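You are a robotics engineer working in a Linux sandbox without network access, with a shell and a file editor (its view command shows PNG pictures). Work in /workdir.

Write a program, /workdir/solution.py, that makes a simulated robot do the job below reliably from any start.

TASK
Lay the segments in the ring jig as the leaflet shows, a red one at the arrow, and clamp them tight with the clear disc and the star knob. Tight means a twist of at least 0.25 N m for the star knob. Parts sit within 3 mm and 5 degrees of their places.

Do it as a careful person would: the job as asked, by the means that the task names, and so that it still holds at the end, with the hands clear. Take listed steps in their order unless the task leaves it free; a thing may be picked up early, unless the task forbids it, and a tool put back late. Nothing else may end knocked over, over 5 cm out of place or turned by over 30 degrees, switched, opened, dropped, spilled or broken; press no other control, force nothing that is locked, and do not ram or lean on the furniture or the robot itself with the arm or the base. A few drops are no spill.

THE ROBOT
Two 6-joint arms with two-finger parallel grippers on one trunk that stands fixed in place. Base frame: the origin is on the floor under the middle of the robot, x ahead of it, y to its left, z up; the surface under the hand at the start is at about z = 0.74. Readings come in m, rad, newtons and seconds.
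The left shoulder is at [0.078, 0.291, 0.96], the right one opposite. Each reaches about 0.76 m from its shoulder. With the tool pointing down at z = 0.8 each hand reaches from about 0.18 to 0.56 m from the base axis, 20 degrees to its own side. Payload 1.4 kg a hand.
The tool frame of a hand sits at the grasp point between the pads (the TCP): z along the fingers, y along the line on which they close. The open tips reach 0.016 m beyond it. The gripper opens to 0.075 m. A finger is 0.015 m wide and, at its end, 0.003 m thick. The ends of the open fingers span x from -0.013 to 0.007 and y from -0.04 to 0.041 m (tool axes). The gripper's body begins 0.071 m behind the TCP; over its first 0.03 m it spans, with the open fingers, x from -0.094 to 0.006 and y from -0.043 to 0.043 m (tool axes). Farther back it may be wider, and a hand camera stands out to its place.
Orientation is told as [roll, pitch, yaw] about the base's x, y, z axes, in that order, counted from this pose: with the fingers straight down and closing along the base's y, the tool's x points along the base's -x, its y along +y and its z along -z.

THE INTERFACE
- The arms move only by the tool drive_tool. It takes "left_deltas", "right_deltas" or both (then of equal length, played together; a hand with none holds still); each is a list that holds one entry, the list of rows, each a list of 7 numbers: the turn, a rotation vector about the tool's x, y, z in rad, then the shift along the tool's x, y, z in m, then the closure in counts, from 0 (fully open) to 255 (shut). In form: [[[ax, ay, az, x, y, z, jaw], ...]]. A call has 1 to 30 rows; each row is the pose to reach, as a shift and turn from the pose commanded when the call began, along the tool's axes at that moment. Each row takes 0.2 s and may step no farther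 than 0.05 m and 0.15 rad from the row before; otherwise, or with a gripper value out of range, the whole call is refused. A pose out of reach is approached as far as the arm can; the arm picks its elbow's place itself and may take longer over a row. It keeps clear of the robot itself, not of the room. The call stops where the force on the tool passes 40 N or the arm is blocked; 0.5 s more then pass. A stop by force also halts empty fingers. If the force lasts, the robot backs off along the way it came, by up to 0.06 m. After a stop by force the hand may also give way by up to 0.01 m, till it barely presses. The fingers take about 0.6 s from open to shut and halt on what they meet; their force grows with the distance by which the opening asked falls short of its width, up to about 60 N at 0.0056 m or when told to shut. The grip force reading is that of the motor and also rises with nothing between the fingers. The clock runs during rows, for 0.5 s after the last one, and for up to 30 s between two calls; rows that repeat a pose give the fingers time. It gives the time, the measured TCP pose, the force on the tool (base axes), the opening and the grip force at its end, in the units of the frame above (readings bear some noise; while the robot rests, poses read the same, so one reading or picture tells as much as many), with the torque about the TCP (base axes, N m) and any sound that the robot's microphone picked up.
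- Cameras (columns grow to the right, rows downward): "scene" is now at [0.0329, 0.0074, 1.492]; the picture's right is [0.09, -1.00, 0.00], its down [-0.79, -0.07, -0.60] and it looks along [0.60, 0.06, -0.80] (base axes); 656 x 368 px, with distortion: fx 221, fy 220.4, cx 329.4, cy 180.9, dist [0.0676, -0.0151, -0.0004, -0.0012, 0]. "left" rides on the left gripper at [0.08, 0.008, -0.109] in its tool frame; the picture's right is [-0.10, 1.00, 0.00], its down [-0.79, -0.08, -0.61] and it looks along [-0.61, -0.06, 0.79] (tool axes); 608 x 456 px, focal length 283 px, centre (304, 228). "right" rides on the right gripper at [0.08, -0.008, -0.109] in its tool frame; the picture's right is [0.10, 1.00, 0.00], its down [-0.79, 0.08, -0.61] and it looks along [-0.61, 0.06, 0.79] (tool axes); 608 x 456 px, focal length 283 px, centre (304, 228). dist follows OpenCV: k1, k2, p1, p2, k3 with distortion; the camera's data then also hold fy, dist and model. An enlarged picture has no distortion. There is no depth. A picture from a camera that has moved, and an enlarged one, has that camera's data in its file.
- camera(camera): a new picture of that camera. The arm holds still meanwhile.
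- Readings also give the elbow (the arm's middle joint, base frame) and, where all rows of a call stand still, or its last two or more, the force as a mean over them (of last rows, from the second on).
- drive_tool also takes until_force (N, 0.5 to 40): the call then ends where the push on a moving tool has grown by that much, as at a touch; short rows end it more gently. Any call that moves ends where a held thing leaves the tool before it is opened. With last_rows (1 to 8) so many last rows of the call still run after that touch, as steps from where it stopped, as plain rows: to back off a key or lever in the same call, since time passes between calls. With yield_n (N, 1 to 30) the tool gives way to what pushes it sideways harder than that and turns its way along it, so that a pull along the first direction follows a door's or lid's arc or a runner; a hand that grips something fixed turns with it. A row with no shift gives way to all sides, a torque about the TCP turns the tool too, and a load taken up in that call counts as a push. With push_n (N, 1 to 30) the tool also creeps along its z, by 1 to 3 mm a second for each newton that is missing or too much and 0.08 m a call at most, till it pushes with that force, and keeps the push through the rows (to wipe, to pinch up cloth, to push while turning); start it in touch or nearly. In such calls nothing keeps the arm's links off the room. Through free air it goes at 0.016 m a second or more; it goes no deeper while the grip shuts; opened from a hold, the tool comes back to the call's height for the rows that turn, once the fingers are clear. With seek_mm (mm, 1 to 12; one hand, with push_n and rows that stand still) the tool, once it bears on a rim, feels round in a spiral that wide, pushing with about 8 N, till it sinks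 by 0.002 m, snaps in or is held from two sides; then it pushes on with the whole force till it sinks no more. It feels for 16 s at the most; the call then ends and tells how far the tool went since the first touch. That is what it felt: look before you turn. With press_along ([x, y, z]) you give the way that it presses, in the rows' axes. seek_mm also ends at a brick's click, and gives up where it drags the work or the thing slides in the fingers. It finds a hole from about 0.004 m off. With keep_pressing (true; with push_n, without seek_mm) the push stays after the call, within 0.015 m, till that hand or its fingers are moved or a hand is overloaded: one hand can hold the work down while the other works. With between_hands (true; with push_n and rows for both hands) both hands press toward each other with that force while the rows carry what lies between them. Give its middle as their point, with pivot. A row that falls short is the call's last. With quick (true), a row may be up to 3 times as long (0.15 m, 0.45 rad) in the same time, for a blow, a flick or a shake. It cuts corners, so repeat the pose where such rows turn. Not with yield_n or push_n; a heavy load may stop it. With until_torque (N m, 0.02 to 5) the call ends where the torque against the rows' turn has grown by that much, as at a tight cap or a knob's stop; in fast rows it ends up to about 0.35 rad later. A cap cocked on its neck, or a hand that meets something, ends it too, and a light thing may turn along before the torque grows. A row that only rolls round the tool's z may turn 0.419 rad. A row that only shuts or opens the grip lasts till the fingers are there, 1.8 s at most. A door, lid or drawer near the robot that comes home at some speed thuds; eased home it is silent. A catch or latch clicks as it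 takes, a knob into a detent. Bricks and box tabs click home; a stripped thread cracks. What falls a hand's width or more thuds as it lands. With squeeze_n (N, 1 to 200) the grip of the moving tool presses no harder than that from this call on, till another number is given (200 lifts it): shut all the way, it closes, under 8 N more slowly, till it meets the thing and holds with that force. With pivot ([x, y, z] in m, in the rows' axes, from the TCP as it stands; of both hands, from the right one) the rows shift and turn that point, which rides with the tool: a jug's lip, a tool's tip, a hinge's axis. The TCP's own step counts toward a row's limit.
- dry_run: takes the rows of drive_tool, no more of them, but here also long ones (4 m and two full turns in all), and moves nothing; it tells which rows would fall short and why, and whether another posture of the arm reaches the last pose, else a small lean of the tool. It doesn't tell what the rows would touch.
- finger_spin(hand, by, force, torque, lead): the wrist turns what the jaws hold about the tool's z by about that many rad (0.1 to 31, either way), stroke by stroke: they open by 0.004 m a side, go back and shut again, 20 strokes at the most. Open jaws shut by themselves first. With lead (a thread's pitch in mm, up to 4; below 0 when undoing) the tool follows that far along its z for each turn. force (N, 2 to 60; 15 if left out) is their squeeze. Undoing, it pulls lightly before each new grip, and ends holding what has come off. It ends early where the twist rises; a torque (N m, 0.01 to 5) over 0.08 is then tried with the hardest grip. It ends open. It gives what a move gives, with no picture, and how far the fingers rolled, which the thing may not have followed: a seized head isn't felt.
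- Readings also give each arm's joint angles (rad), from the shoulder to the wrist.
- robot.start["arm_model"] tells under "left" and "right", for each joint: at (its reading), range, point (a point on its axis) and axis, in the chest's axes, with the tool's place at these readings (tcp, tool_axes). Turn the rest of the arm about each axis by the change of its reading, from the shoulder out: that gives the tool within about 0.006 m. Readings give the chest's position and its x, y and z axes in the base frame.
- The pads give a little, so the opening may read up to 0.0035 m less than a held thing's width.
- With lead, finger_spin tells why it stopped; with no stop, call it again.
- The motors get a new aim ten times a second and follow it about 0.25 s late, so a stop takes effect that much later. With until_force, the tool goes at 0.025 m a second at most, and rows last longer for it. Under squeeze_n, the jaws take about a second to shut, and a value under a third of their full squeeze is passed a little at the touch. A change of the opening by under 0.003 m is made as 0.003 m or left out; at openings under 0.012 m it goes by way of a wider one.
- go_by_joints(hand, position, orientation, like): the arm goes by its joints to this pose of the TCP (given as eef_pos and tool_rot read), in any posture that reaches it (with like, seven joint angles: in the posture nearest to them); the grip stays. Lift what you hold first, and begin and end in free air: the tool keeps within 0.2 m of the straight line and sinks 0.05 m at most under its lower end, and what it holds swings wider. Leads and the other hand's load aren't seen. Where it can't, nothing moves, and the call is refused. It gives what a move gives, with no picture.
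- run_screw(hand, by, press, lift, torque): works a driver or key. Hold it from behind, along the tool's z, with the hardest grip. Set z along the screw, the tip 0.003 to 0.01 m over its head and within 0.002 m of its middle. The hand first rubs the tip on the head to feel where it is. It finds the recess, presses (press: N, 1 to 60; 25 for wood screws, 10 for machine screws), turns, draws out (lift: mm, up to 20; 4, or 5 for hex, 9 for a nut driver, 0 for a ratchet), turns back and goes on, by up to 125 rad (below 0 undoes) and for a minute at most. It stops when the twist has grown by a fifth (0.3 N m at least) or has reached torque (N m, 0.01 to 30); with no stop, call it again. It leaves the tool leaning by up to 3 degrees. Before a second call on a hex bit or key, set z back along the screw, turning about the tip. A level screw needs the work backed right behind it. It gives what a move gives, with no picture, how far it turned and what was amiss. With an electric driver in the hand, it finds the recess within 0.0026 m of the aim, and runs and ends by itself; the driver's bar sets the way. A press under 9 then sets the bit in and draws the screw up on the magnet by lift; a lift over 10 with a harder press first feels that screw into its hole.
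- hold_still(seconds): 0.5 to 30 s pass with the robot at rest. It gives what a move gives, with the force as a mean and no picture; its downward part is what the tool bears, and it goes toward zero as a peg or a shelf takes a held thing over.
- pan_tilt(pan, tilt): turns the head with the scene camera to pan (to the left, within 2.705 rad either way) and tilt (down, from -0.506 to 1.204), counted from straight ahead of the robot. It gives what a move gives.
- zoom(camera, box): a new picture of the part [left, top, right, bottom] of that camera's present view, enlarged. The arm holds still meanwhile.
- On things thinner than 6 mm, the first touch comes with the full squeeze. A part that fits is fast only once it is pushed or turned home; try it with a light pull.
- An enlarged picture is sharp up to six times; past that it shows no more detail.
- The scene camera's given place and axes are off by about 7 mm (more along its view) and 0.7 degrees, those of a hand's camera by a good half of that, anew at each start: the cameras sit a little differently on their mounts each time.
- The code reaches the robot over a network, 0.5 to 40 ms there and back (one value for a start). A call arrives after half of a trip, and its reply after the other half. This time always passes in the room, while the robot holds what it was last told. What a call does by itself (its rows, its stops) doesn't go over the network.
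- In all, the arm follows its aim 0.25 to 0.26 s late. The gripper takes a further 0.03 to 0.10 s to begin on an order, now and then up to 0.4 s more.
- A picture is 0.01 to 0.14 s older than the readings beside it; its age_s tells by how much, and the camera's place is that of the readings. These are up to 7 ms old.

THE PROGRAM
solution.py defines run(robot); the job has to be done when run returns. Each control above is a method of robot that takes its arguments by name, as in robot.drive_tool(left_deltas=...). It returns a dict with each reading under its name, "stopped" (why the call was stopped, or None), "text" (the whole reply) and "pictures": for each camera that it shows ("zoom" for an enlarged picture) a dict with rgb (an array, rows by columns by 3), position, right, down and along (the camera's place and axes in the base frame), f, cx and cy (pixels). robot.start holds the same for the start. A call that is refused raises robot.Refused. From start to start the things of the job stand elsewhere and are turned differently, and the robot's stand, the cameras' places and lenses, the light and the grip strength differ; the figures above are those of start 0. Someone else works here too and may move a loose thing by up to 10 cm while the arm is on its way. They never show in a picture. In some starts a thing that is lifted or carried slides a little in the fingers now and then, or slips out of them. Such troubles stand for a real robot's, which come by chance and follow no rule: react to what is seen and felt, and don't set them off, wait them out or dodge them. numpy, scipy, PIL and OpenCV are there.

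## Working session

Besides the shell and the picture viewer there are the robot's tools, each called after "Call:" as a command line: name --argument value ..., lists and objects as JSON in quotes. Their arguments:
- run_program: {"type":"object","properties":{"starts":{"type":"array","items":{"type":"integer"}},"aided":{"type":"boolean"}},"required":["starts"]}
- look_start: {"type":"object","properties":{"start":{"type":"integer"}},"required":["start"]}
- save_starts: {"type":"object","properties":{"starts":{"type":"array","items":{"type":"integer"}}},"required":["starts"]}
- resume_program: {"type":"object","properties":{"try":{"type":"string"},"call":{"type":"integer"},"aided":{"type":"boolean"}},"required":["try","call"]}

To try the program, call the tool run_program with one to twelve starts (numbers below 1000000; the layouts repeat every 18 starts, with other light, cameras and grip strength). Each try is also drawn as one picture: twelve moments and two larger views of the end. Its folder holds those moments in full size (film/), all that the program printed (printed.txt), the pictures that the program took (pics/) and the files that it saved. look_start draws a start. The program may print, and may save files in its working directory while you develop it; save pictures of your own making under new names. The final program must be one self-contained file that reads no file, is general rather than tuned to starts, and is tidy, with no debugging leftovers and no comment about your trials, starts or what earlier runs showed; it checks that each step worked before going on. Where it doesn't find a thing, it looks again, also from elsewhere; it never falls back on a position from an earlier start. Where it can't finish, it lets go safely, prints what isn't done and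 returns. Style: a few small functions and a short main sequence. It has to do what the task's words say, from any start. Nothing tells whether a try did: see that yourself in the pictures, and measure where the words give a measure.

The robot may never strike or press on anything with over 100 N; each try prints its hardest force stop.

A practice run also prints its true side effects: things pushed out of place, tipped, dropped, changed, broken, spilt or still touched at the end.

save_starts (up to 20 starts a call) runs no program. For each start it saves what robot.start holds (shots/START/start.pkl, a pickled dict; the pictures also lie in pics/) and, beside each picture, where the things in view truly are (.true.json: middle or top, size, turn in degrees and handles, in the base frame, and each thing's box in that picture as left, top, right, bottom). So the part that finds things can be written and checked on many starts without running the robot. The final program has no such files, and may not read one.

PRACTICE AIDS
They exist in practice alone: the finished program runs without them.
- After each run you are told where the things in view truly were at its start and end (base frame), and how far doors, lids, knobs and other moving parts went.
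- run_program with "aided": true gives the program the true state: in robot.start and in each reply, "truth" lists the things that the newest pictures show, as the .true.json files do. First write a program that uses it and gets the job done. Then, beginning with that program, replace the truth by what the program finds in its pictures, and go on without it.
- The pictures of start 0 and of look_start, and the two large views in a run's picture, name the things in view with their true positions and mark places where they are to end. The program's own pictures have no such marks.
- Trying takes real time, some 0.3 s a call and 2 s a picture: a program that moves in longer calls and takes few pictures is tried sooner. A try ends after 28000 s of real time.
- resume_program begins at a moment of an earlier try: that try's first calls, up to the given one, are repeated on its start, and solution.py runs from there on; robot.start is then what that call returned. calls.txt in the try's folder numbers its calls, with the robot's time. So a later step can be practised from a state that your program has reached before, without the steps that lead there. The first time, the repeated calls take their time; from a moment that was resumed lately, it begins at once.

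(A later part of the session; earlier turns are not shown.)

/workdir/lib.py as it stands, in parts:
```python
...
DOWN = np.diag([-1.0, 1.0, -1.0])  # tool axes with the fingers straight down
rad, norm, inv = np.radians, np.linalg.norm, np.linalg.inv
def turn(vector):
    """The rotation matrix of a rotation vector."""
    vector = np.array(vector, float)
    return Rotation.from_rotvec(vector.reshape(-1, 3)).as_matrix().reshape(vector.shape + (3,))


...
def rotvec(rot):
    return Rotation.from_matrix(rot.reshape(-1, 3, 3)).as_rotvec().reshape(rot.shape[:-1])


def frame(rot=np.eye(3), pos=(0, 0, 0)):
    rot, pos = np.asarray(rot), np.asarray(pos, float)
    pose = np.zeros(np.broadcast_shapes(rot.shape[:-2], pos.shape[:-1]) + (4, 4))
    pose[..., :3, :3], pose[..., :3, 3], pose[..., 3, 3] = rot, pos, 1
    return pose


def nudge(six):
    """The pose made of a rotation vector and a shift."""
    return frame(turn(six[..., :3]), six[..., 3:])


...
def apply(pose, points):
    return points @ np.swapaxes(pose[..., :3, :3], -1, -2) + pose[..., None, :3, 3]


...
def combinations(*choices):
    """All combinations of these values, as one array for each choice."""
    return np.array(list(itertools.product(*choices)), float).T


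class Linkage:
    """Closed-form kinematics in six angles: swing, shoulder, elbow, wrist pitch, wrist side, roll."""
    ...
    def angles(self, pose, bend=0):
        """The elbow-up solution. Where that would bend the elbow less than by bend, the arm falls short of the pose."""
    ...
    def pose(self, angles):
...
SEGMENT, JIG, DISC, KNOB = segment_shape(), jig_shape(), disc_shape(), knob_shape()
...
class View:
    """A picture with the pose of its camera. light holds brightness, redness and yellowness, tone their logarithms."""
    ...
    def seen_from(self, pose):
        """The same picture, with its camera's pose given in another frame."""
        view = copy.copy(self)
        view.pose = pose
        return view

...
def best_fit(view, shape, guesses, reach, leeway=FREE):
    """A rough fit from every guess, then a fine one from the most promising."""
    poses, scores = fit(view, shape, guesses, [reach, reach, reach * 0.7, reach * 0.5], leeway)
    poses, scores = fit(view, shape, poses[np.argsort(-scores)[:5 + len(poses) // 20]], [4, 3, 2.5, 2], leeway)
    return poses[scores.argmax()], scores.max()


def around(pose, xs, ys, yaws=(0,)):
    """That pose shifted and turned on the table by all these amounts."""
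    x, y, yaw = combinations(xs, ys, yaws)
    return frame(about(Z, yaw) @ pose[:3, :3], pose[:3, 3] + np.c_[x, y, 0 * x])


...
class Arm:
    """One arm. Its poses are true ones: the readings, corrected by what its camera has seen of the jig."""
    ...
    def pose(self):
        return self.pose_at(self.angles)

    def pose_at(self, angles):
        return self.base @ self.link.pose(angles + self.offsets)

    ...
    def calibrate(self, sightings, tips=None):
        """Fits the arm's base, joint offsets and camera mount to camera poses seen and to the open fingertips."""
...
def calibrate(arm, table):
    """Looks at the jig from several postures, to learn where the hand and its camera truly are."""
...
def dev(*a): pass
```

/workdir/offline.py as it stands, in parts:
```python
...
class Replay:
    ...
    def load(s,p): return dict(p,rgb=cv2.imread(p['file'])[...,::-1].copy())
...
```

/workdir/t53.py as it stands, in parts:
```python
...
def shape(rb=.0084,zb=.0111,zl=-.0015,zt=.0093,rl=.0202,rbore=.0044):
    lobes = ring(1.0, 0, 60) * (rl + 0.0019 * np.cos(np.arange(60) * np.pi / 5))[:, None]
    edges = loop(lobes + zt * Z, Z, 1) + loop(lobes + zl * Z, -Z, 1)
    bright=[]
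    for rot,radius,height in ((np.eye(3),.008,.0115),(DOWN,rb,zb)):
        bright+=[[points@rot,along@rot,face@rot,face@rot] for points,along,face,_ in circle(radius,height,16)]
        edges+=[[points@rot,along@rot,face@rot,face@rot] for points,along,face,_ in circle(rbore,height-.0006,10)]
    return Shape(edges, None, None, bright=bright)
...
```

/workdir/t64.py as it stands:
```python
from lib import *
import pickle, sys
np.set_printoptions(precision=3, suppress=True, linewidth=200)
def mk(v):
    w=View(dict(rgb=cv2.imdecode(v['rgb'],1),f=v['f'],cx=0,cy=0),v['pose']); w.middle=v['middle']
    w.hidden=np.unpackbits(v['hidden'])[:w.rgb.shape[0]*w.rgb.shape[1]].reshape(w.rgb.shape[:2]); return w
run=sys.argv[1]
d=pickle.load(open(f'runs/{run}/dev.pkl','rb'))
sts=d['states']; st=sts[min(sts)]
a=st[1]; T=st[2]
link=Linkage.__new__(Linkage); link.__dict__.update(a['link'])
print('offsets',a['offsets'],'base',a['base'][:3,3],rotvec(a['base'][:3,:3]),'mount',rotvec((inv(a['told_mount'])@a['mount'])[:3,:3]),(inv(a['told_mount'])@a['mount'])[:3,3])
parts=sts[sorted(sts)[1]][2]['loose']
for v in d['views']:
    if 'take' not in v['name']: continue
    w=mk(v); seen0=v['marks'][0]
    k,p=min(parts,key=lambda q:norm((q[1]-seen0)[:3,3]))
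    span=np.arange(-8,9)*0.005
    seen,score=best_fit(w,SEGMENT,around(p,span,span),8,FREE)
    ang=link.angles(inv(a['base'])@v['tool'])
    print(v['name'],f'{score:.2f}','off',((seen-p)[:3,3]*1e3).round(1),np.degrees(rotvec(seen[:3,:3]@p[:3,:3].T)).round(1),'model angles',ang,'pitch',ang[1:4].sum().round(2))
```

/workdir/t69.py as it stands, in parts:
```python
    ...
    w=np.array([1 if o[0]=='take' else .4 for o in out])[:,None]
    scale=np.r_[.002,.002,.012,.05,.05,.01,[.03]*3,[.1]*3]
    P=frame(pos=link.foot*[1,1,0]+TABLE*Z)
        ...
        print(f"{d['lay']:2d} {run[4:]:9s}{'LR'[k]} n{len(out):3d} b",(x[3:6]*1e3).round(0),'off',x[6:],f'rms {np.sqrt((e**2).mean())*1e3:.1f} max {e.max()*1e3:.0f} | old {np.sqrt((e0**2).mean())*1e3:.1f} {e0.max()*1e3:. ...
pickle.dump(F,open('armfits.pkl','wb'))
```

```bash
cd /workdir && cat src/b_shapes.py src/c_view.py; nproc
```

```text
# ---------------------------------------------------------------- the things' shapes

TABLE = 0.74
STAND, WALL = 0.17, 0.63  # how far the robot's stand juts out, and how far it is safe to go left of the jig
BOARD = 0.018  # thickness of the two boards
BASE, FLOOR, RIM, STUD_TOP = 0.01, 0.0164, 0.024, 0.071  # heights on the jig
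PATTERN = ['red', 'pale', 'dark', 'pale'] * 3  # the pockets, from the arrow on
LAYING_ORDER = ['red', 'dark', 'pale']


class Shape:
    """Sample points on a body's edges, with the stretch of edge each stands for and the normals of its two faces.
    Along a bright edge, the first face is known to be brighter than what lies beyond."""

    def __init__(self, edges=(), corners=None, faces=None, bright=()):
        self.parts = [np.concatenate(part) for part in zip(*bright, *edges)]
        self.points, self.along, self.face_a, self.face_b = self.parts
        self.bright = np.arange(len(self.points)) < sum(len(each[0]) for each in bright)
        self.corners, self.faces = corners, faces


def edge(start, end, face_a, face_b, count, inset=0.1):
    steps = np.linspace(inset, 1 - inset, count) if count > 1 else np.array([0.5])
    return [start + np.outer(steps, end - start)] + [np.tile(v, (count, 1)) for v in ((end - start) / count, face_a, face_b)]


def ring(radius, height, count, phase=0.0):
    angles = phase + np.arange(count) * 2 * np.pi / count
    return np.c_[radius * np.cos(angles), radius * np.sin(angles), np.full(count, height)]


def loop(corners, face, count, inset=0.1):
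    """The edges round a level face; the face lies to the left of the way from corner to corner."""
    return [edge(a, b, face, unit(np.cross(b - a, Z)), count, inset) for a, b in zip(corners, np.roll(corners, -1, 0))]


def circle(radius, height, count, face=Z):
    return loop(ring(radius / np.cos(np.pi / count), height, count), face, 1)


def barrel(radius, bottom, top):
    return np.r_[ring(radius, top, 12), ring(radius, bottom, 12)]


def segment_shape():
    """A wedge with its width along x, its wide side toward +y, and its thickness along z."""
    top = np.array([[0.01875, 0.015, 0.01], [-0.01875, 0.015, 0.01], [-0.0107, -0.015, 0.01], [0.0107, -0.015, 0.01]])
    bottom = top * [1, 1, -1]
    sides = unit(np.cross(np.roll(top, -1, 0) - top, Z))
    uprights = [edge(bottom[i], top[i], sides[i], sides[i - 1], 5, 0.15) for i in range(4)]
    return Shape(loop(top, Z, 7) + loop(bottom, -Z, 7) + uprights, np.r_[top, bottom], np.r_[[Z, -Z], sides])


def jig_shape():
    """The bright tops of the walls and of the plate; the arrow lies on +x."""
    edges = circle(0.0919, FLOOR, 48)
    for apothem, way in ((0.042, -1), (0.046, 1), (0.080, -1), (0.084, 1)):
        edges += loop(ring(apothem / np.cos(rad(15)), RIM, 12, rad(15))[::way], Z, 4, 0.15)
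    for spoke in ring(1.0, 0, 12, rad(15)):
        for way in (1, -1):
            side = np.cross(spoke, Z) * way
            start, end = (r * spoke + 0.0005 * side + RIM * Z for r in (0.048, 0.082)[::way])
            edges.append(edge(start, end, Z, side, 3, 0.2))
    return Shape(bright=edges)


def disc_shape():
    """The black hub with its bore, and the rim of the clear plate."""
    hub = circle(0.02, 0.011, 32) + circle(0.02, -0.0043, 32, -Z) + circle(0.0048, 0.0102, 10)
    return Shape(hub + circle(0.078, -0.0043, 160)[::8], barrel(0.02, -0.011, 0.011), np.array([-Z]))


def knob_shape():
    """The six lobes, and the brass insert that lies flush with their top and stands out below them."""
    lobes = ring(1.0, 0, 60) * (0.0203 + 0.0019 * np.cos(np.arange(60) * np.pi / 5))[:, None]
    bore = circle(0.0044, 0.0106, 10)
    top = [[points, along, face, face] for points, along, face, _ in circle(0.008, 0.0115, 16) + bore]
    end = [[points @ DOWN, along @ DOWN, -face, unit(side + 1.2 * face) @ DOWN]
           for points, along, face, side in circle(0.0086, 0.0111, 16) + bore]
    edges = loop(lobes + 0.0093 * Z, Z, 1) + loop(lobes - 0.0013 * Z, -Z, 1) + top[16:] + end[16:]
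    corners = np.r_[barrel(0.022, -0.001, 0.0115), ring(0.008, -0.0115, 12)]
    return Shape(edges, corners, np.r_[[-Z, Z], ring(1.0, 0, 6, rad(30))], bright=top[:16] + end[:16])


SEGMENT, JIG, DISC, KNOB = segment_shape(), jig_shape(), disc_shape(), knob_shape()
SHAPES = {'red': SEGMENT, 'dark': SEGMENT, 'pale': SEGMENT, 'disc': DISC, 'knob': KNOB}
PLATE = barrel(0.081, -0.011, -0.0043)  # the disc's clear part
SEATED = {'disc': FLOOR + 0.031, 'knob': FLOOR + 0.0535}  # how high their middles end on the stud
SEGMENT_TOP = Shape(loop(SEGMENT.corners[:4], Z, 9))
POCKETS = frame(about(Z, rad(30) * np.arange(12) - np.pi / 2), ring(0.063, FLOOR + 0.01, 12))

# Slices through a finger, tip first: z, the span in x and the thickness.
FINGER = np.array([[0.016, -0.005, 0.007, 0.003], [-0.010, -0.031, 0.007, 0.008], [-0.030, -0.053, 0.007, 0.018],
                   [-0.049, -0.094, 0.007, 0.027], [-0.070, -0.094, 0.007, 0.027]])


def finger_corners(opening, side):
    return np.array([[[x, side * (opening / 2 + y), z] for x in (x0, x1) for y in (0, thick)]
                     for z, x0, x1, thick in FINGER])


def gripper_shape():
    """Points all over the shut fingers, the gripper's body, the wrist and the camera, and how each moves on opening."""
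    z = np.r_[np.arange(0.016, -0.015, -0.002), np.arange(-0.016, -0.071, -0.009)]
    x0, x1, thick = (np.interp(-z, -FINGER[:, 0], FINGER[:, i]) for i in (1, 2, 3))
    finger = np.concatenate([np.c_[x0 + share * (x1 - x0), out * thick, z]
                             for share, out in combinations(np.linspace(0, 1, 4), (0, 1)).T])
    body = combinations(np.linspace(-0.094, 0.007, 7), np.linspace(-0.055, 0.055, 7), [-0.071]).T
    wrist = combinations((-0.094, -0.044, 0.007), (-0.055, 0, 0.055), (-0.11, -0.16, -0.21, -0.26)).T
    camera = combinations((0.06, 0.085, 0.112), (-0.032, 0, 0.032), (-0.092, -0.14)).T
    parts = finger, finger * [1, -1, 1], np.r_[body, wrist, camera]
    return np.concatenate(parts), np.outer(np.repeat([0.5, -0.5, 0], [len(part) for part in parts]), Y)


GRIPPER, JAW_TRAVEL = gripper_shape()


def gripper_points(opening):
    return GRIPPER + np.multiply.outer(opening, JAW_TRAVEL)


# ---------------------------------------------------------------- pictures and edge fitting

CHANNELS = np.array([[1 / 3, 1 / 3, 1 / 3], [1, -1, 0], [0, 1, -1]])
FREE = np.array([1, 1, 1, 0.1, 0.1, 0.1])  # how far a fit may stray: three turns, three shifts
LEVEL = np.array([1, 1, 1, 0.1, 0.1, 0.0001])
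RESTING = np.array([0.0005, 0.0005, 1, 0.1, 0.1, 0.0001])
IN_POCKET = np.array([0.005, 0.005, 0.1, 0.003, 0.003, 0.0003])
ON_STUD = np.array([0.0005, 0.0005, 1, 0.0002, 0.0002, 0.1])


def camera_pose(picture):
    axes = np.c_[picture['right'], picture['down'], picture['along']]
    return frame(Rotation.from_matrix(axes).as_matrix(), picture['position'])


def sample(image, pixels):
    grid = pixels.reshape(-1, 2).astype(np.float32)
    padded = np.resize(grid, (len(grid) // 512 + 1, 512, 2))
    values = cv2.remap(image, padded, None, cv2.INTER_LINEAR, borderMode=cv2.BORDER_REPLICATE)
    return values.reshape((-1,) + image.shape[2:])[:len(grid)].reshape(pixels.shape[:-1] + image.shape[2:])


class View:
    """A picture with the pose of its camera. light holds brightness, redness and yellowness, tone their logarithms."""

    def __init__(self, picture, pose):
        self.rgb, self.f, self.pose = picture['rgb'], picture['f'], pose
        self.middle = np.array([picture['cx'], picture['cy']]) - 0.5
        smooth = cv2.GaussianBlur(self.rgb.astype(np.float32), (0, 0), 0.8) + 12
        self.light, self.tone = cv2.transform(smooth, CHANNELS), cv2.transform(np.log(smooth), CHANNELS)
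        self.hidden = np.ones(self.rgb.shape[:2], np.uint8)
        self.hidden[3:-3, 3:-3] = 0

    def seen_from(self, pose):
        """The same picture, with its camera's pose given in another frame."""
        view = copy.copy(self)
        view.pose = pose
        return view

    def pixels(self, points):
        local = (points - self.pose[:3, 3]) @ self.pose[:3, :3]
        return local[..., :2] / np.maximum(local[..., 2:], 1e-3) * self.f + self.middle

    def ground(self, pixels, height):
        """Where the rays through these pixels meet the level plane at that height."""
        flat = (np.asarray(pixels, float) - self.middle) / self.f
        rays = flat @ self.pose[:3, :2].T + self.pose[:3, 2]
        return self.pose[:3, 3] + rays * (height - self.pose[2, 3]) / rays[..., 2:]

    def box(self, point, span):
        """The part of the picture that is span metres wide round a point, kept inside the picture."""
        size = np.array(self.rgb.shape[1::-1])
        half = size / 2 * min(self.f * span / ((point - self.pose[:3, 3]) @ self.pose[:3, 2]) / size[0], 1)
        middle = np.clip(self.pixels(point), half, size - half)
        return np.r_[middle - half, middle + half].round().astype(int).tolist()

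    def outline(self, points, grow=0):
        """The mask of the convex hull of these points."""
        mask = np.zeros_like(self.hidden)
        hull = cv2.convexHull(np.clip(self.pixels(points.reshape(-1, 3)) * 8, -1e5, 1e5).astype(np.int32))
        cv2.fillConvexPoly(mask, hull, 1, shift=3)
        return cv2.dilate(mask, np.ones((2 * grow + 1,) * 2, np.uint8))

    def hide(self, points):
        self.hidden |= self.outline(points, 2)


def find_edges(view, shape, poses, reach):
    """For each pose and sample point: the way across the edge, the offset to the nearest strong edge in the
    picture, that edge's strength, and how many pixels of the point's own edge are in sight."""
    points = apply(poses, shape.points)
    spin = np.swapaxes(poses[:, :3, :3], 1, 2)
    pixels = view.pixels(points)
    stretch = view.pixels(points + shape.along @ spin) - pixels
    across = unit(np.stack([-stretch[..., 1], stretch[..., 0]], -1))
    steps = np.linspace(-reach, reach, 2 * max(4, int(reach)) + 1)
    lines = pixels[:, :, None] + steps[:, None] * across[:, :, None]
    inside, outside = (sample(view.light, lines + way * across[:, :, None]) for way in (-0.7, 0.7))
    change = (inside - outside) / inside[..., :1].mean(2, keepdims=True)
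    contrast = np.where(shape.bright[:, None], np.maximum(change[..., 0], 0), np.sqrt(change ** 2 @ np.float32([1, 3, 3])))
    peaks = (contrast[..., 1:-1] >= contrast[..., :-2]) & (contrast[..., 1:-1] > contrast[..., 2:])
    merit = peaks * np.sqrt(contrast[..., 1:-1]) * np.exp(-(steps[1:-1] / reach) ** 2)
    best = merit.argmax(-1)
    before, peak, after = (np.take_along_axis(contrast, best[..., None] + i, -1)[..., 0] for i in range(3))
    between = np.clip(0.5 * (before - after) / np.minimum(before - 2 * peak + after, -1e-6), -0.5, 0.5)
    to_camera = unit(view.pose[:3, 3] - points)
    facing = np.maximum((shape.face_a @ spin * to_camera).sum(-1), (shape.face_b @ spin * to_camera).sum(-1))
    seen = np.clip(facing / 0.15, 0, 1) * (sample(view.hidden, pixels) == 0) * norm(stretch, axis=-1)
    strength = (merit.max(-1) > 0) * peak / (peak + 0.05)
    return points, across, steps[best + 1] + between * (steps[1] - steps[0]), strength, seen


def fit(view, shape, guesses, reaches, leeway=FREE):
    """Pulls each guess onto the picture's edges. Gives the poses and the share of their edges that were found."""
    guesses = guesses.reshape(-1, 4, 4)
    poses = guesses.copy()
    for reach in reaches:
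        points, across, offset, strength, seen = find_edges(view, shape, poses, reach)
        local = (points - view.pose[:3, 3]) @ view.pose[:3, :3]
        depth = np.maximum(local[..., 2:], 1e-3)
        slope = np.concatenate([across, -(across * local[..., :2]).sum(-1, keepdims=True) / depth], -1)
        slope = slope * view.f / depth @ view.pose[:3, :3].T
        rows = np.concatenate([np.cross(points - poses[:, None, :3, 3], slope), slope], -1)
        strayed = np.c_[rotvec(poses[:, :3, :3] @ np.swapaxes(guesses[:, :3, :3], 1, 2)), (poses - guesses)[:, :3, 3]]
        step, scatter, trust = np.zeros((len(poses), 6)), reach / 4, strength ** 2 * np.minimum(seen / 5, 1)
        for _ in range(3):
            miss = offset - (rows @ step[..., None])[..., 0]
            weighted = np.swapaxes(rows, 1, 2) * (trust / (scatter ** 2 + miss ** 2))[:, None]
            step = np.linalg.solve(weighted @ rows + np.diag(leeway ** -2.0),
                                   weighted @ offset[..., None] - (strayed / leeway ** 2)[..., None])[..., 0]
        poses = frame(turn(step[:, :3]) @ poses[:, :3, :3], poses[:, :3, 3] + step[:, 3:])
    _, _, offset, strength, seen = find_edges(view, shape, poses, 2.5)
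    least = norm(shape.along, axis=1).sum() / 8 * view.f / norm(poses[:, :3, 3] - view.pose[:3, 3], axis=1)
    return poses, (seen * strength * np.exp(-(offset / 1.2) ** 2)).sum(1) / np.maximum(seen.sum(1), least)


def best_fit(view, shape, guesses, reach, leeway=FREE):
    """A rough fit from every guess, then a fine one from the most promising."""
    poses, scores = fit(view, shape, guesses, [reach, reach, reach * 0.7, reach * 0.5], leeway)
    poses, scores = fit(view, shape, poses[np.argsort(-scores)[:5 + len(poses) // 20]], [4, 3, 2.5, 2], leeway)
    return poses[scores.argmax()], scores.max()


def around(pose, xs, ys, yaws=(0,)):
    """That pose shifted and turned on the table by all these amounts."""
    x, y, yaw = combinations(xs, ys, yaws)
    return frame(about(Z, yaw) @ pose[:3, :3], pose[:3, 3] + np.c_[x, y, 0 * x])
2
```

```bash
cd /workdir && cat > t72.py <<'E'
from lib import *
import pickle, time, sys
np.set_printoptions(precision=3, suppress=True, linewidth=200)
def mk(v):
    w=View(dict(rgb=cv2.imdecode(v['rgb'],1),f=v['f'],cx=0,cy=0),v['pose']); w.middle=v['middle']
    w.hidden=np.unpackbits(v['hidden'])[:w.rgb.shape[0]*w.rgb.shape[1]].reshape(w.rgb.shape[:2]); return w
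L=np.array([0.1]*3+[0.03]*3)
def A(w,jig,tool):
    s=np.arange(-4,5)*.008; return around(jig,s,s)
def B(w,jig,tool):
    s=np.arange(-8,9)*.008; return around(jig,s,s)
def Cc(w,jig,tool,n=8,st=.03):
    a,b=combinations(*[np.arange(-n,n+1)*st]*2); k=np.hypot(a,b)<=n*st*1.01
    return w.pose@frame(turn(np.c_[a,b,0*a][k]))@inv(w.pose)@jig
def D(w,jig,tool,n=8,st=.04):
    a,b=combinations(*[np.arange(-n,n+1)*st]*2); k=np.hypot(a,b)<=n*st*1.01
    return tool@frame(turn(np.c_[a,b,0*a][k]))@inv(tool)@jig
for run,k in [('044_start110',1),('028_start56',1),('027_start38',1),('027_start44',0),('033_start80',0),('027_start45',0),('027_start53',1),('027_start37',1),('028_start61',1)]:
    d=pickle.load(open(f'runs/{run}/dev.pkl','rb')); st=d['states'][min(d['states'])]; jig=st[2]['jig']
    lines={l.split()[-1]:l.split() for l in open(f'runs/{run}/dev.txt') if l.strip().endswith('.jpg')}
    vs=[v for v in d['views'] if lines[v['name']][2]=='cal' and lines[v['name']][3]=='lr'[k]]
    a=Arm.__new__(Arm); a.link=Linkage.__new__(Linkage); a.link.__dict__.update(st[k]['link'])
    a.told_mount=a.mount=st[k]['told_mount']; a.base=np.eye(4); a.offsets=np.zeros(6); S=[]; res={}
    for v in vs:
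        ang=a.link.angles(inv(a.base)@v['tool'])-a.offsets
        if float(lines[v['name']][4])>0.35:
            S.append((ang,jig@inv(v['marks'][0])@v['pose'])); a.calibrate(S)
        tool=a.link.pose(ang); w=mk(v).seen_from(tool@a.told_mount)
        for f in (A,B,Cc,D):
            t=time.time(); seen,sc=best_fit(w,JIG,f(w,jig,tool),7,L); res.setdefault(f.__name__,[]).append(sc); res.setdefault('t',[]).append(time.time()-t)
    print(run,k,np.round(np.reshape(res.pop('t'),(-1,4)).mean(0),1))
    for n,r in res.items(): print('   ',n.ljust(3),np.round(r,2))
E
python3 t72.py
```

```text
044_start110 1 [0.2 0.6 0.4 0.4]
    A   [0.15 0.24 0.67 0.17 0.61 0.18 0.66 0.66]
    B   [0.67 0.24 0.67 0.24 0.61 0.24 0.66 0.66]
    Cc  [0.67 0.63 0.67 0.61 0.61 0.64 0.66 0.29]
    D   [0.25 0.63 0.67 0.61 0.61 0.64 0.66 0.31]
028_start56 1 [0.2 0.6 0.4 0.4]
    A   [0.32 0.24 0.65 0.62 0.62 0.15 0.4  0.38]
    B   [0.32 0.24 0.65 0.62 0.62 0.22 0.4  0.62]
    Cc  [0.34 0.62 0.65 0.62 0.62 0.6  0.61 0.63]
    D   [0.33 0.62 0.65 0.62 0.62 0.6  0.61 0.63]
027_start38 1 [0.2 0.5 0.4 0.4]
    A   [0.56 0.34 0.16 0.66 0.59 0.23 0.61 0.61]
    B   [0.56 0.34 0.23 0.66 0.59 0.23 0.61 0.61]
    Cc  [0.56 0.58 0.37 0.66 0.59 0.57 0.61 0.34]
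    D   [0.41 0.58 0.57 0.66 0.59 0.58 0.61 0.61]
027_start44 0 [0.2 0.6 0.4 0.4]
    A   [0.37 0.33 0.25 0.33 0.39 0.35 0.39 0.67]
    B   [0.37 0.33 0.25 0.33 0.39 0.35 0.39 0.67]
    Cc  [0.63 0.6  0.6  0.62 0.62 0.61 0.63 0.67]
    D   [0.63 0.6  0.6  0.62 0.62 0.61 0.63 0.67]
033_start80 0 [0.2 0.6 0.4 0.4]
    A   [0.39 0.35 0.29 0.39 0.38 0.26 0.37 0.69]
    B   [0.39 0.35 0.29 0.39 0.38 0.26 0.37 0.69]
    Cc  [0.64 0.62 0.61 0.64 0.63 0.64 0.64 0.69]
    D   [0.64 0.62 0.61 0.64 0.63 0.64 0.64 0.69]
027_start45 0 [0.2 0.6 0.4 0.4]
    A   [0.61 0.35 0.36 0.63 0.37 0.63 0.38 0.62]
    B   [0.61 0.35 0.36 0.63 0.37 0.63 0.38 0.62]
    Cc  [0.61 0.56 0.59 0.63 0.63 0.64 0.62 0.62]
    D   [0.61 0.55 0.59 0.63 0.63 0.64 0.62 0.62]
027_start53 1 [0.2 0.5 0.4 0.4]
    A   [0.44 0.59 0.51 0.57 0.56 0.55 0.64 0.51]
    B   [0.44 0.59 0.51 0.57 0.56 0.55 0.64 0.51]
    Cc  [0.44 0.59 0.51 0.57 0.56 0.55 0.64 0.51]
    D   [0.44 0.59 0.51 0.57 0.56 0.55 0.64 0.51]
027_start37 1 [0.2 0.5 0.4 0.4]
    A   [0.53 0.43 0.45 0.53 0.48 0.45 0.53 0.55]
    B   [0.53 0.43 0.45 0.53 0.48 0.45 0.53 0.55]
    Cc  [0.53 0.43 0.45 0.53 0.48 0.45 0.53 0.55]
    D   [0.53 0.43 0.45 0.53 0.48 0.45 0.53 0.56]
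028_start61 1 [0.2 0.5 0.4 0.4]
    A   [0.56 0.56 0.63 0.57 0.59 0.55 0.59 0.6 ]
    B   [0.56 0.56 0.63 0.57 0.59 0.55 0.59 0.6 ]
    Cc  [0.56 0.56 0.63 0.57 0.59 0.55 0.59 0.6 ]
    D   [0.56 0.56 0.63 0.57 0.59 0.55 0.59 0.6 ]
```

```bash
cd /workdir && cat > t73.py <<'E'
from lib import *
import pickle, time, sys
np.set_printoptions(precision=3, suppress=True, linewidth=200)
def mk(v):
    w=View(dict(rgb=cv2.imdecode(v['rgb'],1),f=v['f'],cx=0,cy=0),v['pose']); w.middle=v['middle']
    w.hidden=np.unpackbits(v['hidden'])[:w.rgb.shape[0]*w.rgb.shape[1]].reshape(w.rgb.shape[:2]); return w
L=np.array([0.1]*3+[0.03]*3)
def sw(w,jig,s,r=(0,),depth=(0,)):
    a,b,c,d=combinations(s,s,r,depth)
    return w.pose@frame(turn(np.c_[a,b,c]),np.outer(d,Z))@inv(w.pose)@jig
def E1(w,jig,tool):
    p,_=best_fit(w,JIG,sw(w,jig,np.arange(-8,9)*.03),7,L)
    return best_fit(w,JIG,sw(w,p,np.arange(-2,3)*.015,depth=(-.015,0,.015)),7,L)
def E2(w,jig,tool):
    return best_fit(w,JIG,sw(w,jig,np.arange(-8,9)*.03,depth=(-.02,0,.02)),7,L)
def E3(w,jig,tool):
    return best_fit(w,JIG,sw(w,jig,np.arange(-8,9)*.03,r=(-.1,0,.1)),7,L)
def E4(w,jig,tool):
    p,_=best_fit(w,JIG,sw(w,jig,np.arange(-8,9)*.03),7,L)
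    p=frame(jig[:3,:3],p[:3,3])
    return best_fit(w,JIG,sw(w,p,np.arange(-2,3)*.015,depth=(-.02,0,.02)),7,L)
for run,k in [('044_start110',1),('028_start56',1),('027_start38',1),('027_start44',0),('027_start53',1)]:
    d=pickle.load(open(f'runs/{run}/dev.pkl','rb')); st=d['states'][min(d['states'])]; jig=st[2]['jig']
    lines={l.split()[-1]:l.split() for l in open(f'runs/{run}/dev.txt') if l.strip().endswith('.jpg')}
    vs=[v for v in d['views'] if lines[v['name']][2]=='cal' and lines[v['name']][3]=='lr'[k]]
    a=Arm.__new__(Arm); a.link=Linkage.__new__(Linkage); a.link.__dict__.update(st[k]['link'])
    a.told_mount=a.mount=st[k]['told_mount']; a.base=np.eye(4); a.offsets=np.zeros(6); S=[]; res={}
    for v in vs:
        ang=a.link.angles(inv(a.base)@v['tool'])-a.offsets
        if float(lines[v['name']][4])>0.35:
            S.append((ang,jig@inv(v['marks'][0])@v['pose'])); a.calibrate(S)
        tool=a.link.pose(ang); w=mk(v).seen_from(tool@a.told_mount); best=(0,0)
        for f in (E1,E2,E3,E4):
            t=time.time(); seen,sc=f(w,jig,tool); res.setdefault(f.__name__,[]).append(sc); res.setdefault('t',[]).append(time.time()-t)
            if sc>best[0]: best=sc,seen
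        e=inv(w.pose)@jig@inv(best[1])@w.pose
        print('      cam err',rotvec(e[:3,:3]),e[:3,3])
    print(run,k,np.round(np.reshape(res.pop('t'),(-1,4)).mean(0),1))
    for n,r in res.items(): print('   ',n.ljust(3),np.round(r,2))
E
python3 t73.py
```

```text
      cam err [-0.096  0.169 -0.05 ] [-0.006 -0.047  0.017]
      cam err [-0.083  0.126  0.106] [-0.002 -0.039  0.008]
      cam err [0.064 0.11  0.108] [-0.019 -0.008 -0.012]
      cam err [ 0.137  0.144 -0.029] [-0.041 -0.015  0.003]
      cam err [ 0.108 -0.02   0.11 ] [ 0.011  0.03  -0.002]
      cam err [ 0.112 -0.112 -0.088] [-0.007  0.015  0.02 ]
      cam err [ 0.019 -0.166 -0.01 ] [0.03  0.004 0.017]
      cam err [-0.    -0.096 -0.158] [0.004 0.009 0.026]
044_start110 1 [0.7 1.7 1.6 0.7]
    E1  [0.67 0.63 0.67 0.61 0.61 0.64 0.66 0.66]
    E2  [0.67 0.63 0.67 0.61 0.61 0.64 0.66 0.66]
    E3  [0.67 0.63 0.67 0.61 0.61 0.64 0.66 0.34]
    E4  [0.67 0.63 0.67 0.61 0.61 0.64 0.66 0.66]
      cam err [-0.095  0.183 -0.066] [-0.022 -0.034  0.03 ]
      cam err [-0.075  0.14   0.097] [-0.009 -0.025  0.026]
      cam err [0.016 0.122 0.108] [-0.013 -0.003  0.008]
      cam err [ 0.12   0.152 -0.037] [-0.036  0.005  0.007]
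      cam err [ 0.114 -0.024  0.096] [0.021 0.022 0.012]
      cam err [ 0.051 -0.142 -0.105] [-0.003 -0.005  0.031]
      cam err [ 0.007 -0.166 -0.024] [ 0.023 -0.012  0.022]
      cam err [ 0.016 -0.099 -0.167] [0.003 0.003 0.021]
028_start56 1 [0.6 1.6 1.5 0.6]
    E1  [0.63 0.62 0.65 0.62 0.62 0.6  0.61 0.63]
    E2  [0.63 0.62 0.65 0.62 0.62 0.6  0.62 0.63]
    E3  [0.63 0.62 0.65 0.62 0.62 0.6  0.61 0.63]
    E4  [0.63 0.62 0.65 0.62 0.62 0.6  0.61 0.63]
      cam err [-0.097  0.164 -0.066] [-0.015 -0.045  0.006]
      cam err [-0.084  0.127  0.095] [-0.01  -0.034  0.011]
      cam err [-0.028  0.193  0.011] [-0.016 -0.038  0.018]
      cam err [0.113 0.114 0.045] [-0.03   0.012 -0.008]
      cam err [ 0.108 -0.027  0.094] [0.018 0.034 0.006]
      cam err [ 0.11  -0.114 -0.107] [0.005 0.016 0.02 ]
      cam err [ 0.012 -0.168 -0.027] [ 0.037 -0.002  0.017]
      cam err [-0.009 -0.096 -0.177] [0.014 0.007 0.017]
027_start38 1 [0.6 1.6 1.6 0.6]
    E1  [0.56 0.58 0.57 0.66 0.59 0.58 0.61 0.61]
    E2  [0.56 0.58 0.57 0.66 0.59 0.58 0.61 0.61]
    E3  [0.56 0.58 0.57 0.66 0.59 0.58 0.61 0.35]
    E4  [0.56 0.59 0.57 0.66 0.59 0.58 0.61 0.61]
      cam err [-0.062  0.051  0.039] [-0.003 -0.012  0.022]
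      cam err [-0.049  0.018  0.099] [ 0.011 -0.013  0.024]
      cam err [-0.028  0.05   0.081] [ 0.01  -0.008  0.023]
      cam err [0.047 0.051 0.063] [ 0.009 -0.003  0.011]
      cam err [ 0.075 -0.044  0.07 ] [ 0.017 -0.007  0.008]
      cam err [ 0.034 -0.097  0.017] [ 0.009 -0.015  0.01 ]
      cam err [ 0.02  -0.085 -0.022] [ 0.008 -0.014  0.009]
      cam err [ 0.009 -0.106  0.019] [ 0.013 -0.015  0.013]
027_start44 0 [0.6 1.6 1.6 0.6]
    E1  [0.63 0.6  0.6  0.62 0.62 0.61 0.63 0.67]
    E2  [0.63 0.6  0.6  0.62 0.62 0.61 0.63 0.67]
    E3  [0.63 0.6  0.6  0.62 0.62 0.61 0.63 0.67]
    E4  [0.63 0.6  0.6  0.62 0.62 0.61 0.63 0.67]
      cam err [-0.003  0.049 -0.03 ] [-0.011 -0.019 -0.007]
      cam err [ 0.012  0.032 -0.007] [-0.017 -0.005 -0.018]
      cam err [ 0.022  0.043 -0.023] [-0.021 -0.009 -0.012]
      cam err [ 0.026  0.012 -0.041] [-0.027  0.004 -0.006]
      cam err [ 0.014 -0.021 -0.04 ] [-0.011  0.011 -0.002]
      cam err [-0.026  0.002 -0.028] [ 0.002 -0.    -0.01 ]
      cam err [-0.025 -0.004 -0.039] [ 0.001  0.006 -0.   ]
      cam err [-0.028 -0.004 -0.052] [-0.003  0.002  0.006]
027_start53 1 [0.7 1.7 1.6 0.7]
    E1  [0.44 0.59 0.51 0.57 0.56 0.55 0.64 0.51]
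    E2  [0.44 0.59 0.51 0.57 0.56 0.55 0.64 0.51]
    E3  [0.44 0.59 0.51 0.57 0.56 0.55 0.64 0.51]
    E4  [0.44 0.59 0.51 0.57 0.56 0.55 0.64 0.51]
```

```bash
cd /workdir && cat > t74.py <<'E'
from lib import *
import pickle
np.set_printoptions(precision=3, suppress=True, linewidth=200)
R=pickle.load(open('armdata.pkl','rb')); C=pickle.load(open('caldata.pkl','rb'))
def cal(self,sightings,tips,scale,pin):
    angles, cameras = map(np.array, zip(*sightings))
    usual=self.link.angles(frame(DOWN,[0.38,self.link.foot[1],0.82])); read=self.link.pose(usual)[:3,3]
    def adopt(x):
        self.offsets, self.mount = x[6:12], self.told_mount @ nudge(x[12:])
        self.base = frame(pos=read)@nudge(x[:6])@frame(pos=-self.link.pose(usual+self.offsets)[:3,3]) if pin else nudge(x[:6])
    def misses(x):
        adopt(x)
        tools = inv(cameras @ inv(self.mount)) @ self.pose_at(angles)
        parts = [x / scale, rotvec(tools[:, :3, :3]) / 0.004, tools[:, :3, 3] / 0.0007]
        local = apply(inv(self.mount), np.array([[0.007, -0.0387, 0.0135], [0.007, 0.0387, 0.0135]]))
        parts.append((local[:, :2] / local[:, 2:] - tips) / 0.001)
        return np.concatenate([part.ravel() for part in parts])
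    x=least_squares(misses, np.zeros(18), x_scale=scale, loss='soft_l1', f_scale=2).x; adopt(x); return x
M=[0.006]*3+[0.004]*3
P={'old':(np.r_[[0.01]*3,[0.006]*3,[0.05]*6,M],0),
   'pin':(np.r_[[0.01]*3,[0.01]*3,[0.05]*6,M],1),
   'pin2':(np.r_[.003,.003,.012,.01,.01,.003,[0.015]*3,[0.07]*3,M],1),
   'pin3':(np.r_[.001,.001,.012,.01,.01,.003,[0.01]*3,[0.07]*3,M],1),
   'pin4':(np.r_[.001,.001,.005,.01,.01,.003,[0.005]*3,[0.07]*3,M],1),
   'pin5':(np.r_[.002,.002,.01,.01,.01,.005,[0.01]*3,[0.1]*3,M],1)}
res={}; mounts={}
for key,c in C.items():
    d=R[key]; out=d['out']
    if len(out)<8: continue
    a=Arm.__new__(Arm); a.link=Linkage.__new__(Linkage); a.link.__dict__.update(d['link']); a.told_mount=c['told']
    S=[s for s in c['S']]
    if key in (('027_start44',0),('033_start80',0)): S=S[1:]
    mot=np.array([o[1] for o in out]); cam=np.array([o[2] for o in out]); tk=np.array([o[0]=='take' for o in out])
    for n,(scale,pin) in P.items():
        x=cal(a,S,c['tips'],scale,pin)
        e=(cam@inv(a.mount)-a.pose_at(mot))[:,:3,3]*1e3
        res.setdefault(n,[]).append((d['lay']==2 and key[1]==1,e,tk)); mounts.setdefault(n,[]).append(x)
for n,r in res.items():
    for big in (0,1):
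        e=np.concatenate([q[1] for q in r if q[0]==big]); tk=np.concatenate([q[2] for q in r if q[0]==big]); m=norm(e,axis=1)
        print(n.ljust(5),big,'take rms',np.sqrt((e[tk]**2).mean(0)).round(2),'p99 %.1f max %.1f'%(np.percentile(m[tk],99),m[tk].max()),'| jig',np.sqrt((e[~tk]**2).mean(0)).round(2),'p99 %.1f'%np.percentile(m[~tk],99))
    x=np.array(mounts[n]); print('     sd',x.std(0)); print('     mean',x.mean(0)); print('     dmount max',abs(x-np.array(mounts['old']))[:,12:].max(0).round(4))
E
python3 t74.py
```

```text
old   0 take rms [1.92 1.82 2.63] p99 13.1 max 23.4 | jig [0.97 0.79 0.68] p99 5.2
old   1 take rms [1.81 3.68 2.36] p99 9.5 max 9.9 | jig [2.9  2.03 1.61] p99 8.5
     sd [0.009 0.007 0.005 0.009 0.01  0.003 0.01  0.008 0.007 0.046 0.024 0.038 0.005 0.005 0.004 0.003 0.003 0.005]
     mean [ 0.003  0.001 -0.001  0.003  0.003  0.001  0.003 -0.002  0.008  0.005  0.002 -0.01   0.001  0.     0.001 -0.     0.     0.   ]
     dmount max [0. 0. 0. 0. 0. 0.]
pin   0 take rms [1.87 1.79 2.81] p99 13.1 max 23.4 | jig [0.99 0.79 0.69] p99 5.3
pin   1 take rms [1.9  3.25 1.81] p99 9.0 max 9.2 | jig [2.98 1.96 1.58] p99 8.5
     sd [0.01  0.006 0.    0.008 0.008 0.002 0.01  0.007 0.007 0.047 0.024 0.037 0.005 0.005 0.004 0.003 0.003 0.005]
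     mean [ 0.004  0.     0.     0.001  0.     0.003  0.001 -0.003  0.008  0.004  0.003 -0.011  0.001  0.     0.001 -0.     0.     0.001]
     dmount max [0.001 0.001 0.    0.    0.    0.   ]
pin2  0 take rms [1.95 1.75 2.44] p99 13.3 max 23.4 | jig [0.97 0.79 0.64] p99 5.2
pin2  1 take rms [1.72 2.97 1.58] p99 8.7 max 9.0 | jig [2.98 1.87 1.66] p99 8.4
     sd [0.006 0.003 0.004 0.008 0.008 0.001 0.006 0.005 0.006 0.047 0.025 0.038 0.005 0.005 0.004 0.003 0.003 0.005]
     mean [ 0.002 -0.001  0.001  0.001 -0.     0.002  0.001  0.001  0.007  0.005  0.002 -0.01   0.001  0.     0.001 -0.     0.     0.   ]
     dmount max [0.001 0.001 0.001 0.    0.    0.   ]
pin3  0 take rms [2.22 1.78 2.61] p99 13.3 max 23.3 | jig [1.01 0.85 0.66] p99 5.1
pin3  1 take rms [1.69 2.87 1.56] p99 8.6 max 8.9 | jig [2.99 1.84 1.68] p99 8.3
     sd [0.001 0.001 0.006 0.008 0.008 0.001 0.004 0.005 0.006 0.047 0.025 0.039 0.005 0.005 0.004 0.003 0.003 0.005]
     mean [ 0.    -0.     0.001 -0.    -0.     0.002  0.001  0.003  0.006  0.006  0.    -0.009  0.001  0.     0.001 -0.     0.     0.   ]
     dmount max [0.002 0.001 0.001 0.    0.    0.   ]
pin4  0 take rms [2.2  1.83 2.58] p99 13.3 max 23.2 | jig [1.   0.88 0.68] p99 5.2
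pin4  1 take rms [1.68 2.91 1.54] p99 8.6 max 8.9 | jig [2.96 1.81 1.7 ] p99 8.3
     sd [0.001 0.    0.005 0.008 0.008 0.001 0.005 0.004 0.004 0.047 0.025 0.039 0.005 0.005 0.004 0.003 0.003 0.005]
     mean [ 0.    -0.     0.001  0.    -0.     0.002  0.001  0.002  0.004  0.008  0.    -0.009  0.001  0.     0.001 -0.     0.     0.   ]
     dmount max [0.002 0.001 0.001 0.    0.    0.   ]
pin5  0 take rms [2.04 1.76 2.44] p99 13.3 max 23.4 | jig [0.98 0.81 0.65] p99 5.2
pin5  1 take rms [1.69 2.92 1.56] p99 8.6 max 8.9 | jig [2.98 1.85 1.67] p99 8.3
     sd [0.004 0.002 0.005 0.008 0.008 0.001 0.005 0.005 0.006 0.047 0.025 0.038 0.005 0.005 0.004 0.003 0.003 0.005]
     mean [ 0.001 -0.001  0.001  0.    -0.     0.002  0.001  0.002  0.006  0.006  0.001 -0.01   0.001  0.     0.001 -0.     0.     0.   ]
     dmount max [0.002 0.001 0.001 0.    0.    0.   ]
```

```bash
cd /workdir && head -c 2500 runs/046_start110/dev.txt; echo; python3 t64.py 046_start110; grep -c . runs/045_start110/dev.txt
```

```text
[12 10s] topmost  [('disc', 0.26, array([ 0. , -0.1, 45. ])), ('knob', 0.24, array([ -0. ,  -0.1, 101.2]))] 
[12 10s] laid  eeeeeeeeeeee [0.47 0.21 0.22 0.35 0.39 0.41 0.41 0.39 0.23 0.28 0.28 0.41] [2.8 1.3 0.7 1.8 1.9 1.8 1.7 2.3 2.3 2.2 1.8 1.7] d001_laid.jpg
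[27 25s] cal l 0.63 [-0.0004  0.0003  0.001 ] d002_cal.jpg
[31 29s] cal l 0.56 [0.0042 0.001  0.0101] d003_cal.jpg
[35 33s] cal l 0.57 [-0.0006 -0.0024  0.0001] d004_cal.jpg
[39 37s] cal l 0.62 [-0.0001  0.0017 -0.0021] d005_cal.jpg
[43 42s] cal l 0.61 [ 0.0011 -0.0003  0.0015] d006_cal.jpg
[47 46s] cal l 0.60 [-0.0009 -0.0001 -0.0013] d007_cal.jpg
[51 50s] cal l 0.62 [ 0.0004 -0.0003 -0.0013] d008_cal.jpg
[55 53s] cal l 0.66 [0.0005 0.0012 0.0008] d009_cal.jpg
[57 59s] calibrated l [8, array([ 0.007,  0.003, -0.   ,  0.027, -0.005,  0.052]), array([ 0.0072,  0.0064, -0.0003]), array([ 0.0857,  0.0058, -0.1142])] 
[61 67s] cal r 0.23 [0.0283 0.0363 0.009 ] d010_cal.jpg
[65 72s] cal r 0.63 [0.0324 0.0094 0.0063] d011_cal.jpg
[69 76s] cal r 0.65 [-0.0012  0.0045  0.0088] d012_cal.jpg
[73 80s] cal r 0.66 [-0.0006 -0.0001  0.0023] d013_cal.jpg
[77 85s] cal r 0.63 [0.0021 0.0008 0.0013] d014_cal.jpg
[81 90s] cal r 0.65 [ 0.     -0.0006 -0.0018] d015_cal.jpg
[85 94s] cal r 0.68 [0.0002 0.0007 0.0017] d016_cal.jpg
[89 98s] cal r 0.65 [0.0008 0.0006 0.0001] d017_cal.jpg
[91 103s] calibrated r [7, array([-0.007, -0.022,  0.007,  0.171, -0.037, -0.034]), array([ 0.0187, -0.0193, -0.0064]), array([ 0.0824, -0.0066, -0.1082])] 
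[91 103s] state
[93 103s] topmost  [('disc', 0.28, array([-0. , -0.1, 45. ])), ('knob', 0.24, array([-0. , -0. , 98.9]))] 
[93 103s] laid  eeeeeeeeeeee [0.47 0.2  0.19 0.35 0.37 0.43 0.43 0.39 0.23 0.26 0.31 0.4 ] [2.8 1.3 0.3 1.9 1.9 1.8 1.7 2.3 2.2 2.1 1.8 1.7] d018_laid.jpg
[93 103s] survey  filled [] loose DKrrrdddpppppp 
[93 103s] move r red at [0.562 0.028 0.768] c2.4 w30/48 tilt0 
[94 110s] REPLY drive_tool stopped in row 26 (right hand): the arm was blocked; the commanded pose is now the measured one []
[97 112s] take r 0.38 off [ 8.4 -6.6  3.6] 8.7deg d019_take.jpg
[97 112s] TROUBLE  the part is not where it was 
[100 119s] state
[102 119s] topmost  [('disc', 0.28, array([ 0. , -0.1, 45. ])), ('knob', 0.24, array([-0. ,  0. , 98.9]))] 
[102 119s] laid  eeeeeeeeeeee [0.45 0.2  0.18 0.32 0.38 0.43 0.43 0.39 0.23 0.26 0.33 0.4 ] [2.7 1.3 0.7 1.7 1.9 1.8 1.7 2.3 2.2 2.5 1.7 1.7] d020_laid.jpg
[103 119s] survey  filled [] loose DKrrdddppppppr 
[103 119s] move r red at [0.562 0.028 0
offsets [-0.007 -0.022  0.007  0.171 -0.037 -0.034] base [ 0.019 -0.019 -0.006] [-0.006  0.022  0.007] mount [-0.003 -0.004  0.006] [ 0.001 -0.002 -0.001]
d019_take.jpg 0.81 off [21.2  9.7 10. ] [ 0.4 -3.1 -0.5] model angles [ 0.414  1.161  0.47   1.382 -0.507  1.854] pitch 3.01
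d021_take.jpg 0.80 off [24.4 11.2  5. ] [ 1.1 -0.   0.2] model angles [ 0.418  1.189  0.43   1.423 -0.506  1.853] pitch 3.04
d023_take.jpg 0.64 off [37.  22.1 10.6] [-0.6 -6.4 -1.1] model angles [ 0.414  1.146  0.484  1.408 -0.501  1.852] pitch 3.04
d025_take.jpg 0.80 off [23.1 12.3  4.2] [1.1 0.2 0.2] model angles [ 0.418  1.177  0.44   1.405 -0.508  1.864] pitch 3.02
d027_take.jpg 0.88 off [0.3 9.7 6.2] [ 2.   0.  -0.1] model angles [ 0.902  0.961  0.655  1.066 -0.304 -0.608] pitch 2.68
d029_take.jpg 0.81 off [23.4 11.3  5.2] [1.  0.  0.2] model angles [ 0.416  1.157  0.452  1.368 -0.505  1.864] pitch 2.98
d031_take.jpg 0.63 off [38.6 31.7  2.8] [0.3 0.1 1.7] model angles [ 0.415  1.166  0.459  1.396 -0.5    1.87 ] pitch 3.02
d033_take.jpg 0.89 off [ 4.8 11.7  5.1] [ 1.7 -0.  -0.1] model angles [ 0.749  1.02   0.559  1.126 -0.301 -0.583] pitch 2.71
d035_take.jpg 0.89 off [ 5.1 11.6  5.7] [ 1.7 -0.  -0. ] model angles [ 0.747  1.02   0.565  1.107 -0.295 -0.584] pitch 2.69
222
```

```bash
cd /workdir && sed -e 's/scale=np.r_\[.002,.002,.012,.05,.05,.01,\[.03\]\*3,\[.1\]\*3\]/scale=np.r_[.002,.002,.01,.01,.01,.003,[.3]*3,[.3]*3]/' -e 's/armfits.pkl/armfits2.pkl/' t69.py > t75.py && python3 t75.py
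```

```text
 0 start54  R n 50 b [14. -4.  1.] off [ 0.02  -0.002  0.013 -0.032  0.025  0.056] rms 2.3 max 11 | old 2.4 11
 1 start37  R n 56 b [3. 7. 1.] off [ 0.015 -0.002  0.01   0.029  0.03  -0.014] rms 1.4 max 3 | old 2.2 5
 2 start38  R n 54 b [50. -5. -4.] off [ 0.002  0.004  0.005  0.178 -0.04  -0.037] rms 3.7 max 8 | old 5.0 10
 2 start56  L n 28 b [3. 8. 1.] off [ 0.009  0.008 -0.01   0.035 -0.009  0.055] rms 2.4 max 4 | old 2.3 4
 2 start56  R n 54 b [40.  1. -5.] off [ 0.007  0.015 -0.008  0.18  -0.04  -0.028] rms 2.3 max 5 | old 3.4 9
 2 start110 R n 58 b [ 43. -12.  -3.] off [-0.006  0.004  0.014  0.168 -0.042 -0.039] rms 2.5 max 6 | old 3.8 7
 3 start21  R n 74 b [15. -7.  1.] off [-0.004  0.006 -0.001  0.009 -0.017 -0.023] rms 1.1 max 3 | old 1.8 5
 4 start40  R n 80 b [17. -0.  1.] off [-0.004  0.002  0.003  0.016 -0.028 -0.036] rms 1.0 max 3 | old 1.6 6
 5 start41  L n 33 b [-2. 12.  2.] off [ 0.017  0.007  0.002  0.032  0.01  -0.002] rms 2.1 max 3 | old 1.5 2
 5 start41  R n 41 b [-11.   9.   0.] off [ 0.003 -0.001 -0.002 -0.022 -0.023 -0.03 ] rms 0.9 max 2 | old 1.1 3
 6 start42  R n 65 b [-0. -1.  1.] off [ 0.002 -0.     0.009 -0.032 -0.009 -0.008] rms 1.7 max 7 | old 1.8 9
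 7 start61  L n 30 b [-15.  13.  -0.] off [ 0.006  0.008 -0.021 -0.044  0.027 -0.029] rms 2.0 max 4 | old 1.7 4
 7 start61  R n 44 b [-5. 10.  4.] off [ 0.002  0.008  0.007 -0.036  0.016 -0.076] rms 1.7 max 7 | old 1.8 6
 8 start44  L n 31 b [13. -3. -1.] off [-0.009  0.021 -0.022  0.074 -0.042  0.046] rms 3.0 max 5 | old 3.8 9
 8 start44  R n 48 b [-2. -1.  1.] off [ 0.01   0.001  0.002 -0.024  0.024 -0.013] rms 1.2 max 2 | old 1.3 2
 9 start45  L n 48 b [13. -7. -1.] off [ 0.016  0.004 -0.004  0.07   0.045 -0.025] rms 1.3 max 2 | old 1.7 5
 9 start45  R n 32 b [  7. -12.   0.] off [0.006 0.001 0.003 0.034 0.022 0.031] rms 1.3 max 3 | old 1.5 3
10 start28  L n 38 b [-3. 11.  1.] off [ 0.008  0.008 -0.009 -0.017  0.022  0.015] rms 1.9 max 4 | old 1.7 3
10 start28  R n 32 b [ 8. 12.  0.] off [ 0.018  0.001 -0.002  0.023  0.053 -0.002] rms 1.0 max 2 | old 1.3 4
11 start29  L n 41 b [-9.  0.  2.] off [-0.006 -0.003  0.005 -0.027 -0.015 -0.025] rms 1.1 max 2 | old 1.7 4
11 start29  R n 30 b [-6.  1. -1.] off [ 0.005 -0.003  0.005 -0.006  0.021 -0.048] rms 1.3 max 3 | old 1.3 2
12 start48  R n 67 b [ 7. -3.  1.] off [-0.004  0.003 -0.002 -0.015 -0.025 -0.01 ] rms 1.3 max 2 | old 1.9 6
13 start49  R n 67 b [  3. -14.   0.] off [ 0.013 -0.001  0.004  0.045  0.031 -0.017] rms 1.8 max 10 | old 2.5 11
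14 start32  R n 66 b [17. 10.  2.] off [ 0.024  0.003  0.006  0.016  0.041 -0.039] rms 1.0 max 2 | old 1.8 6
15 start51  R n 46 b [-4. 12.  2.] off [-0.    -0.002  0.011 -0.012  0.005 -0.013] rms 1.0 max 2 | old 1.2 3
16 start52  R n 60 b [-14.  -0.   0.] off [-0.02  -0.002 -0.004 -0.04   0.003  0.064] rms 1.1 max 2 | old 1.3 3
17 start53  L n 30 b [16. -1.  1.] off [ 0.     0.008 -0.01   0.017  0.027 -0.04 ] rms 1.7 max 4 | old 1.7 3
17 start53  R n 56 b [17. -4.  0.] off [-0.004 -0.006  0.012  0.025  0.017 -0.037] rms 1.0 max 2 | old 1.8 6
```

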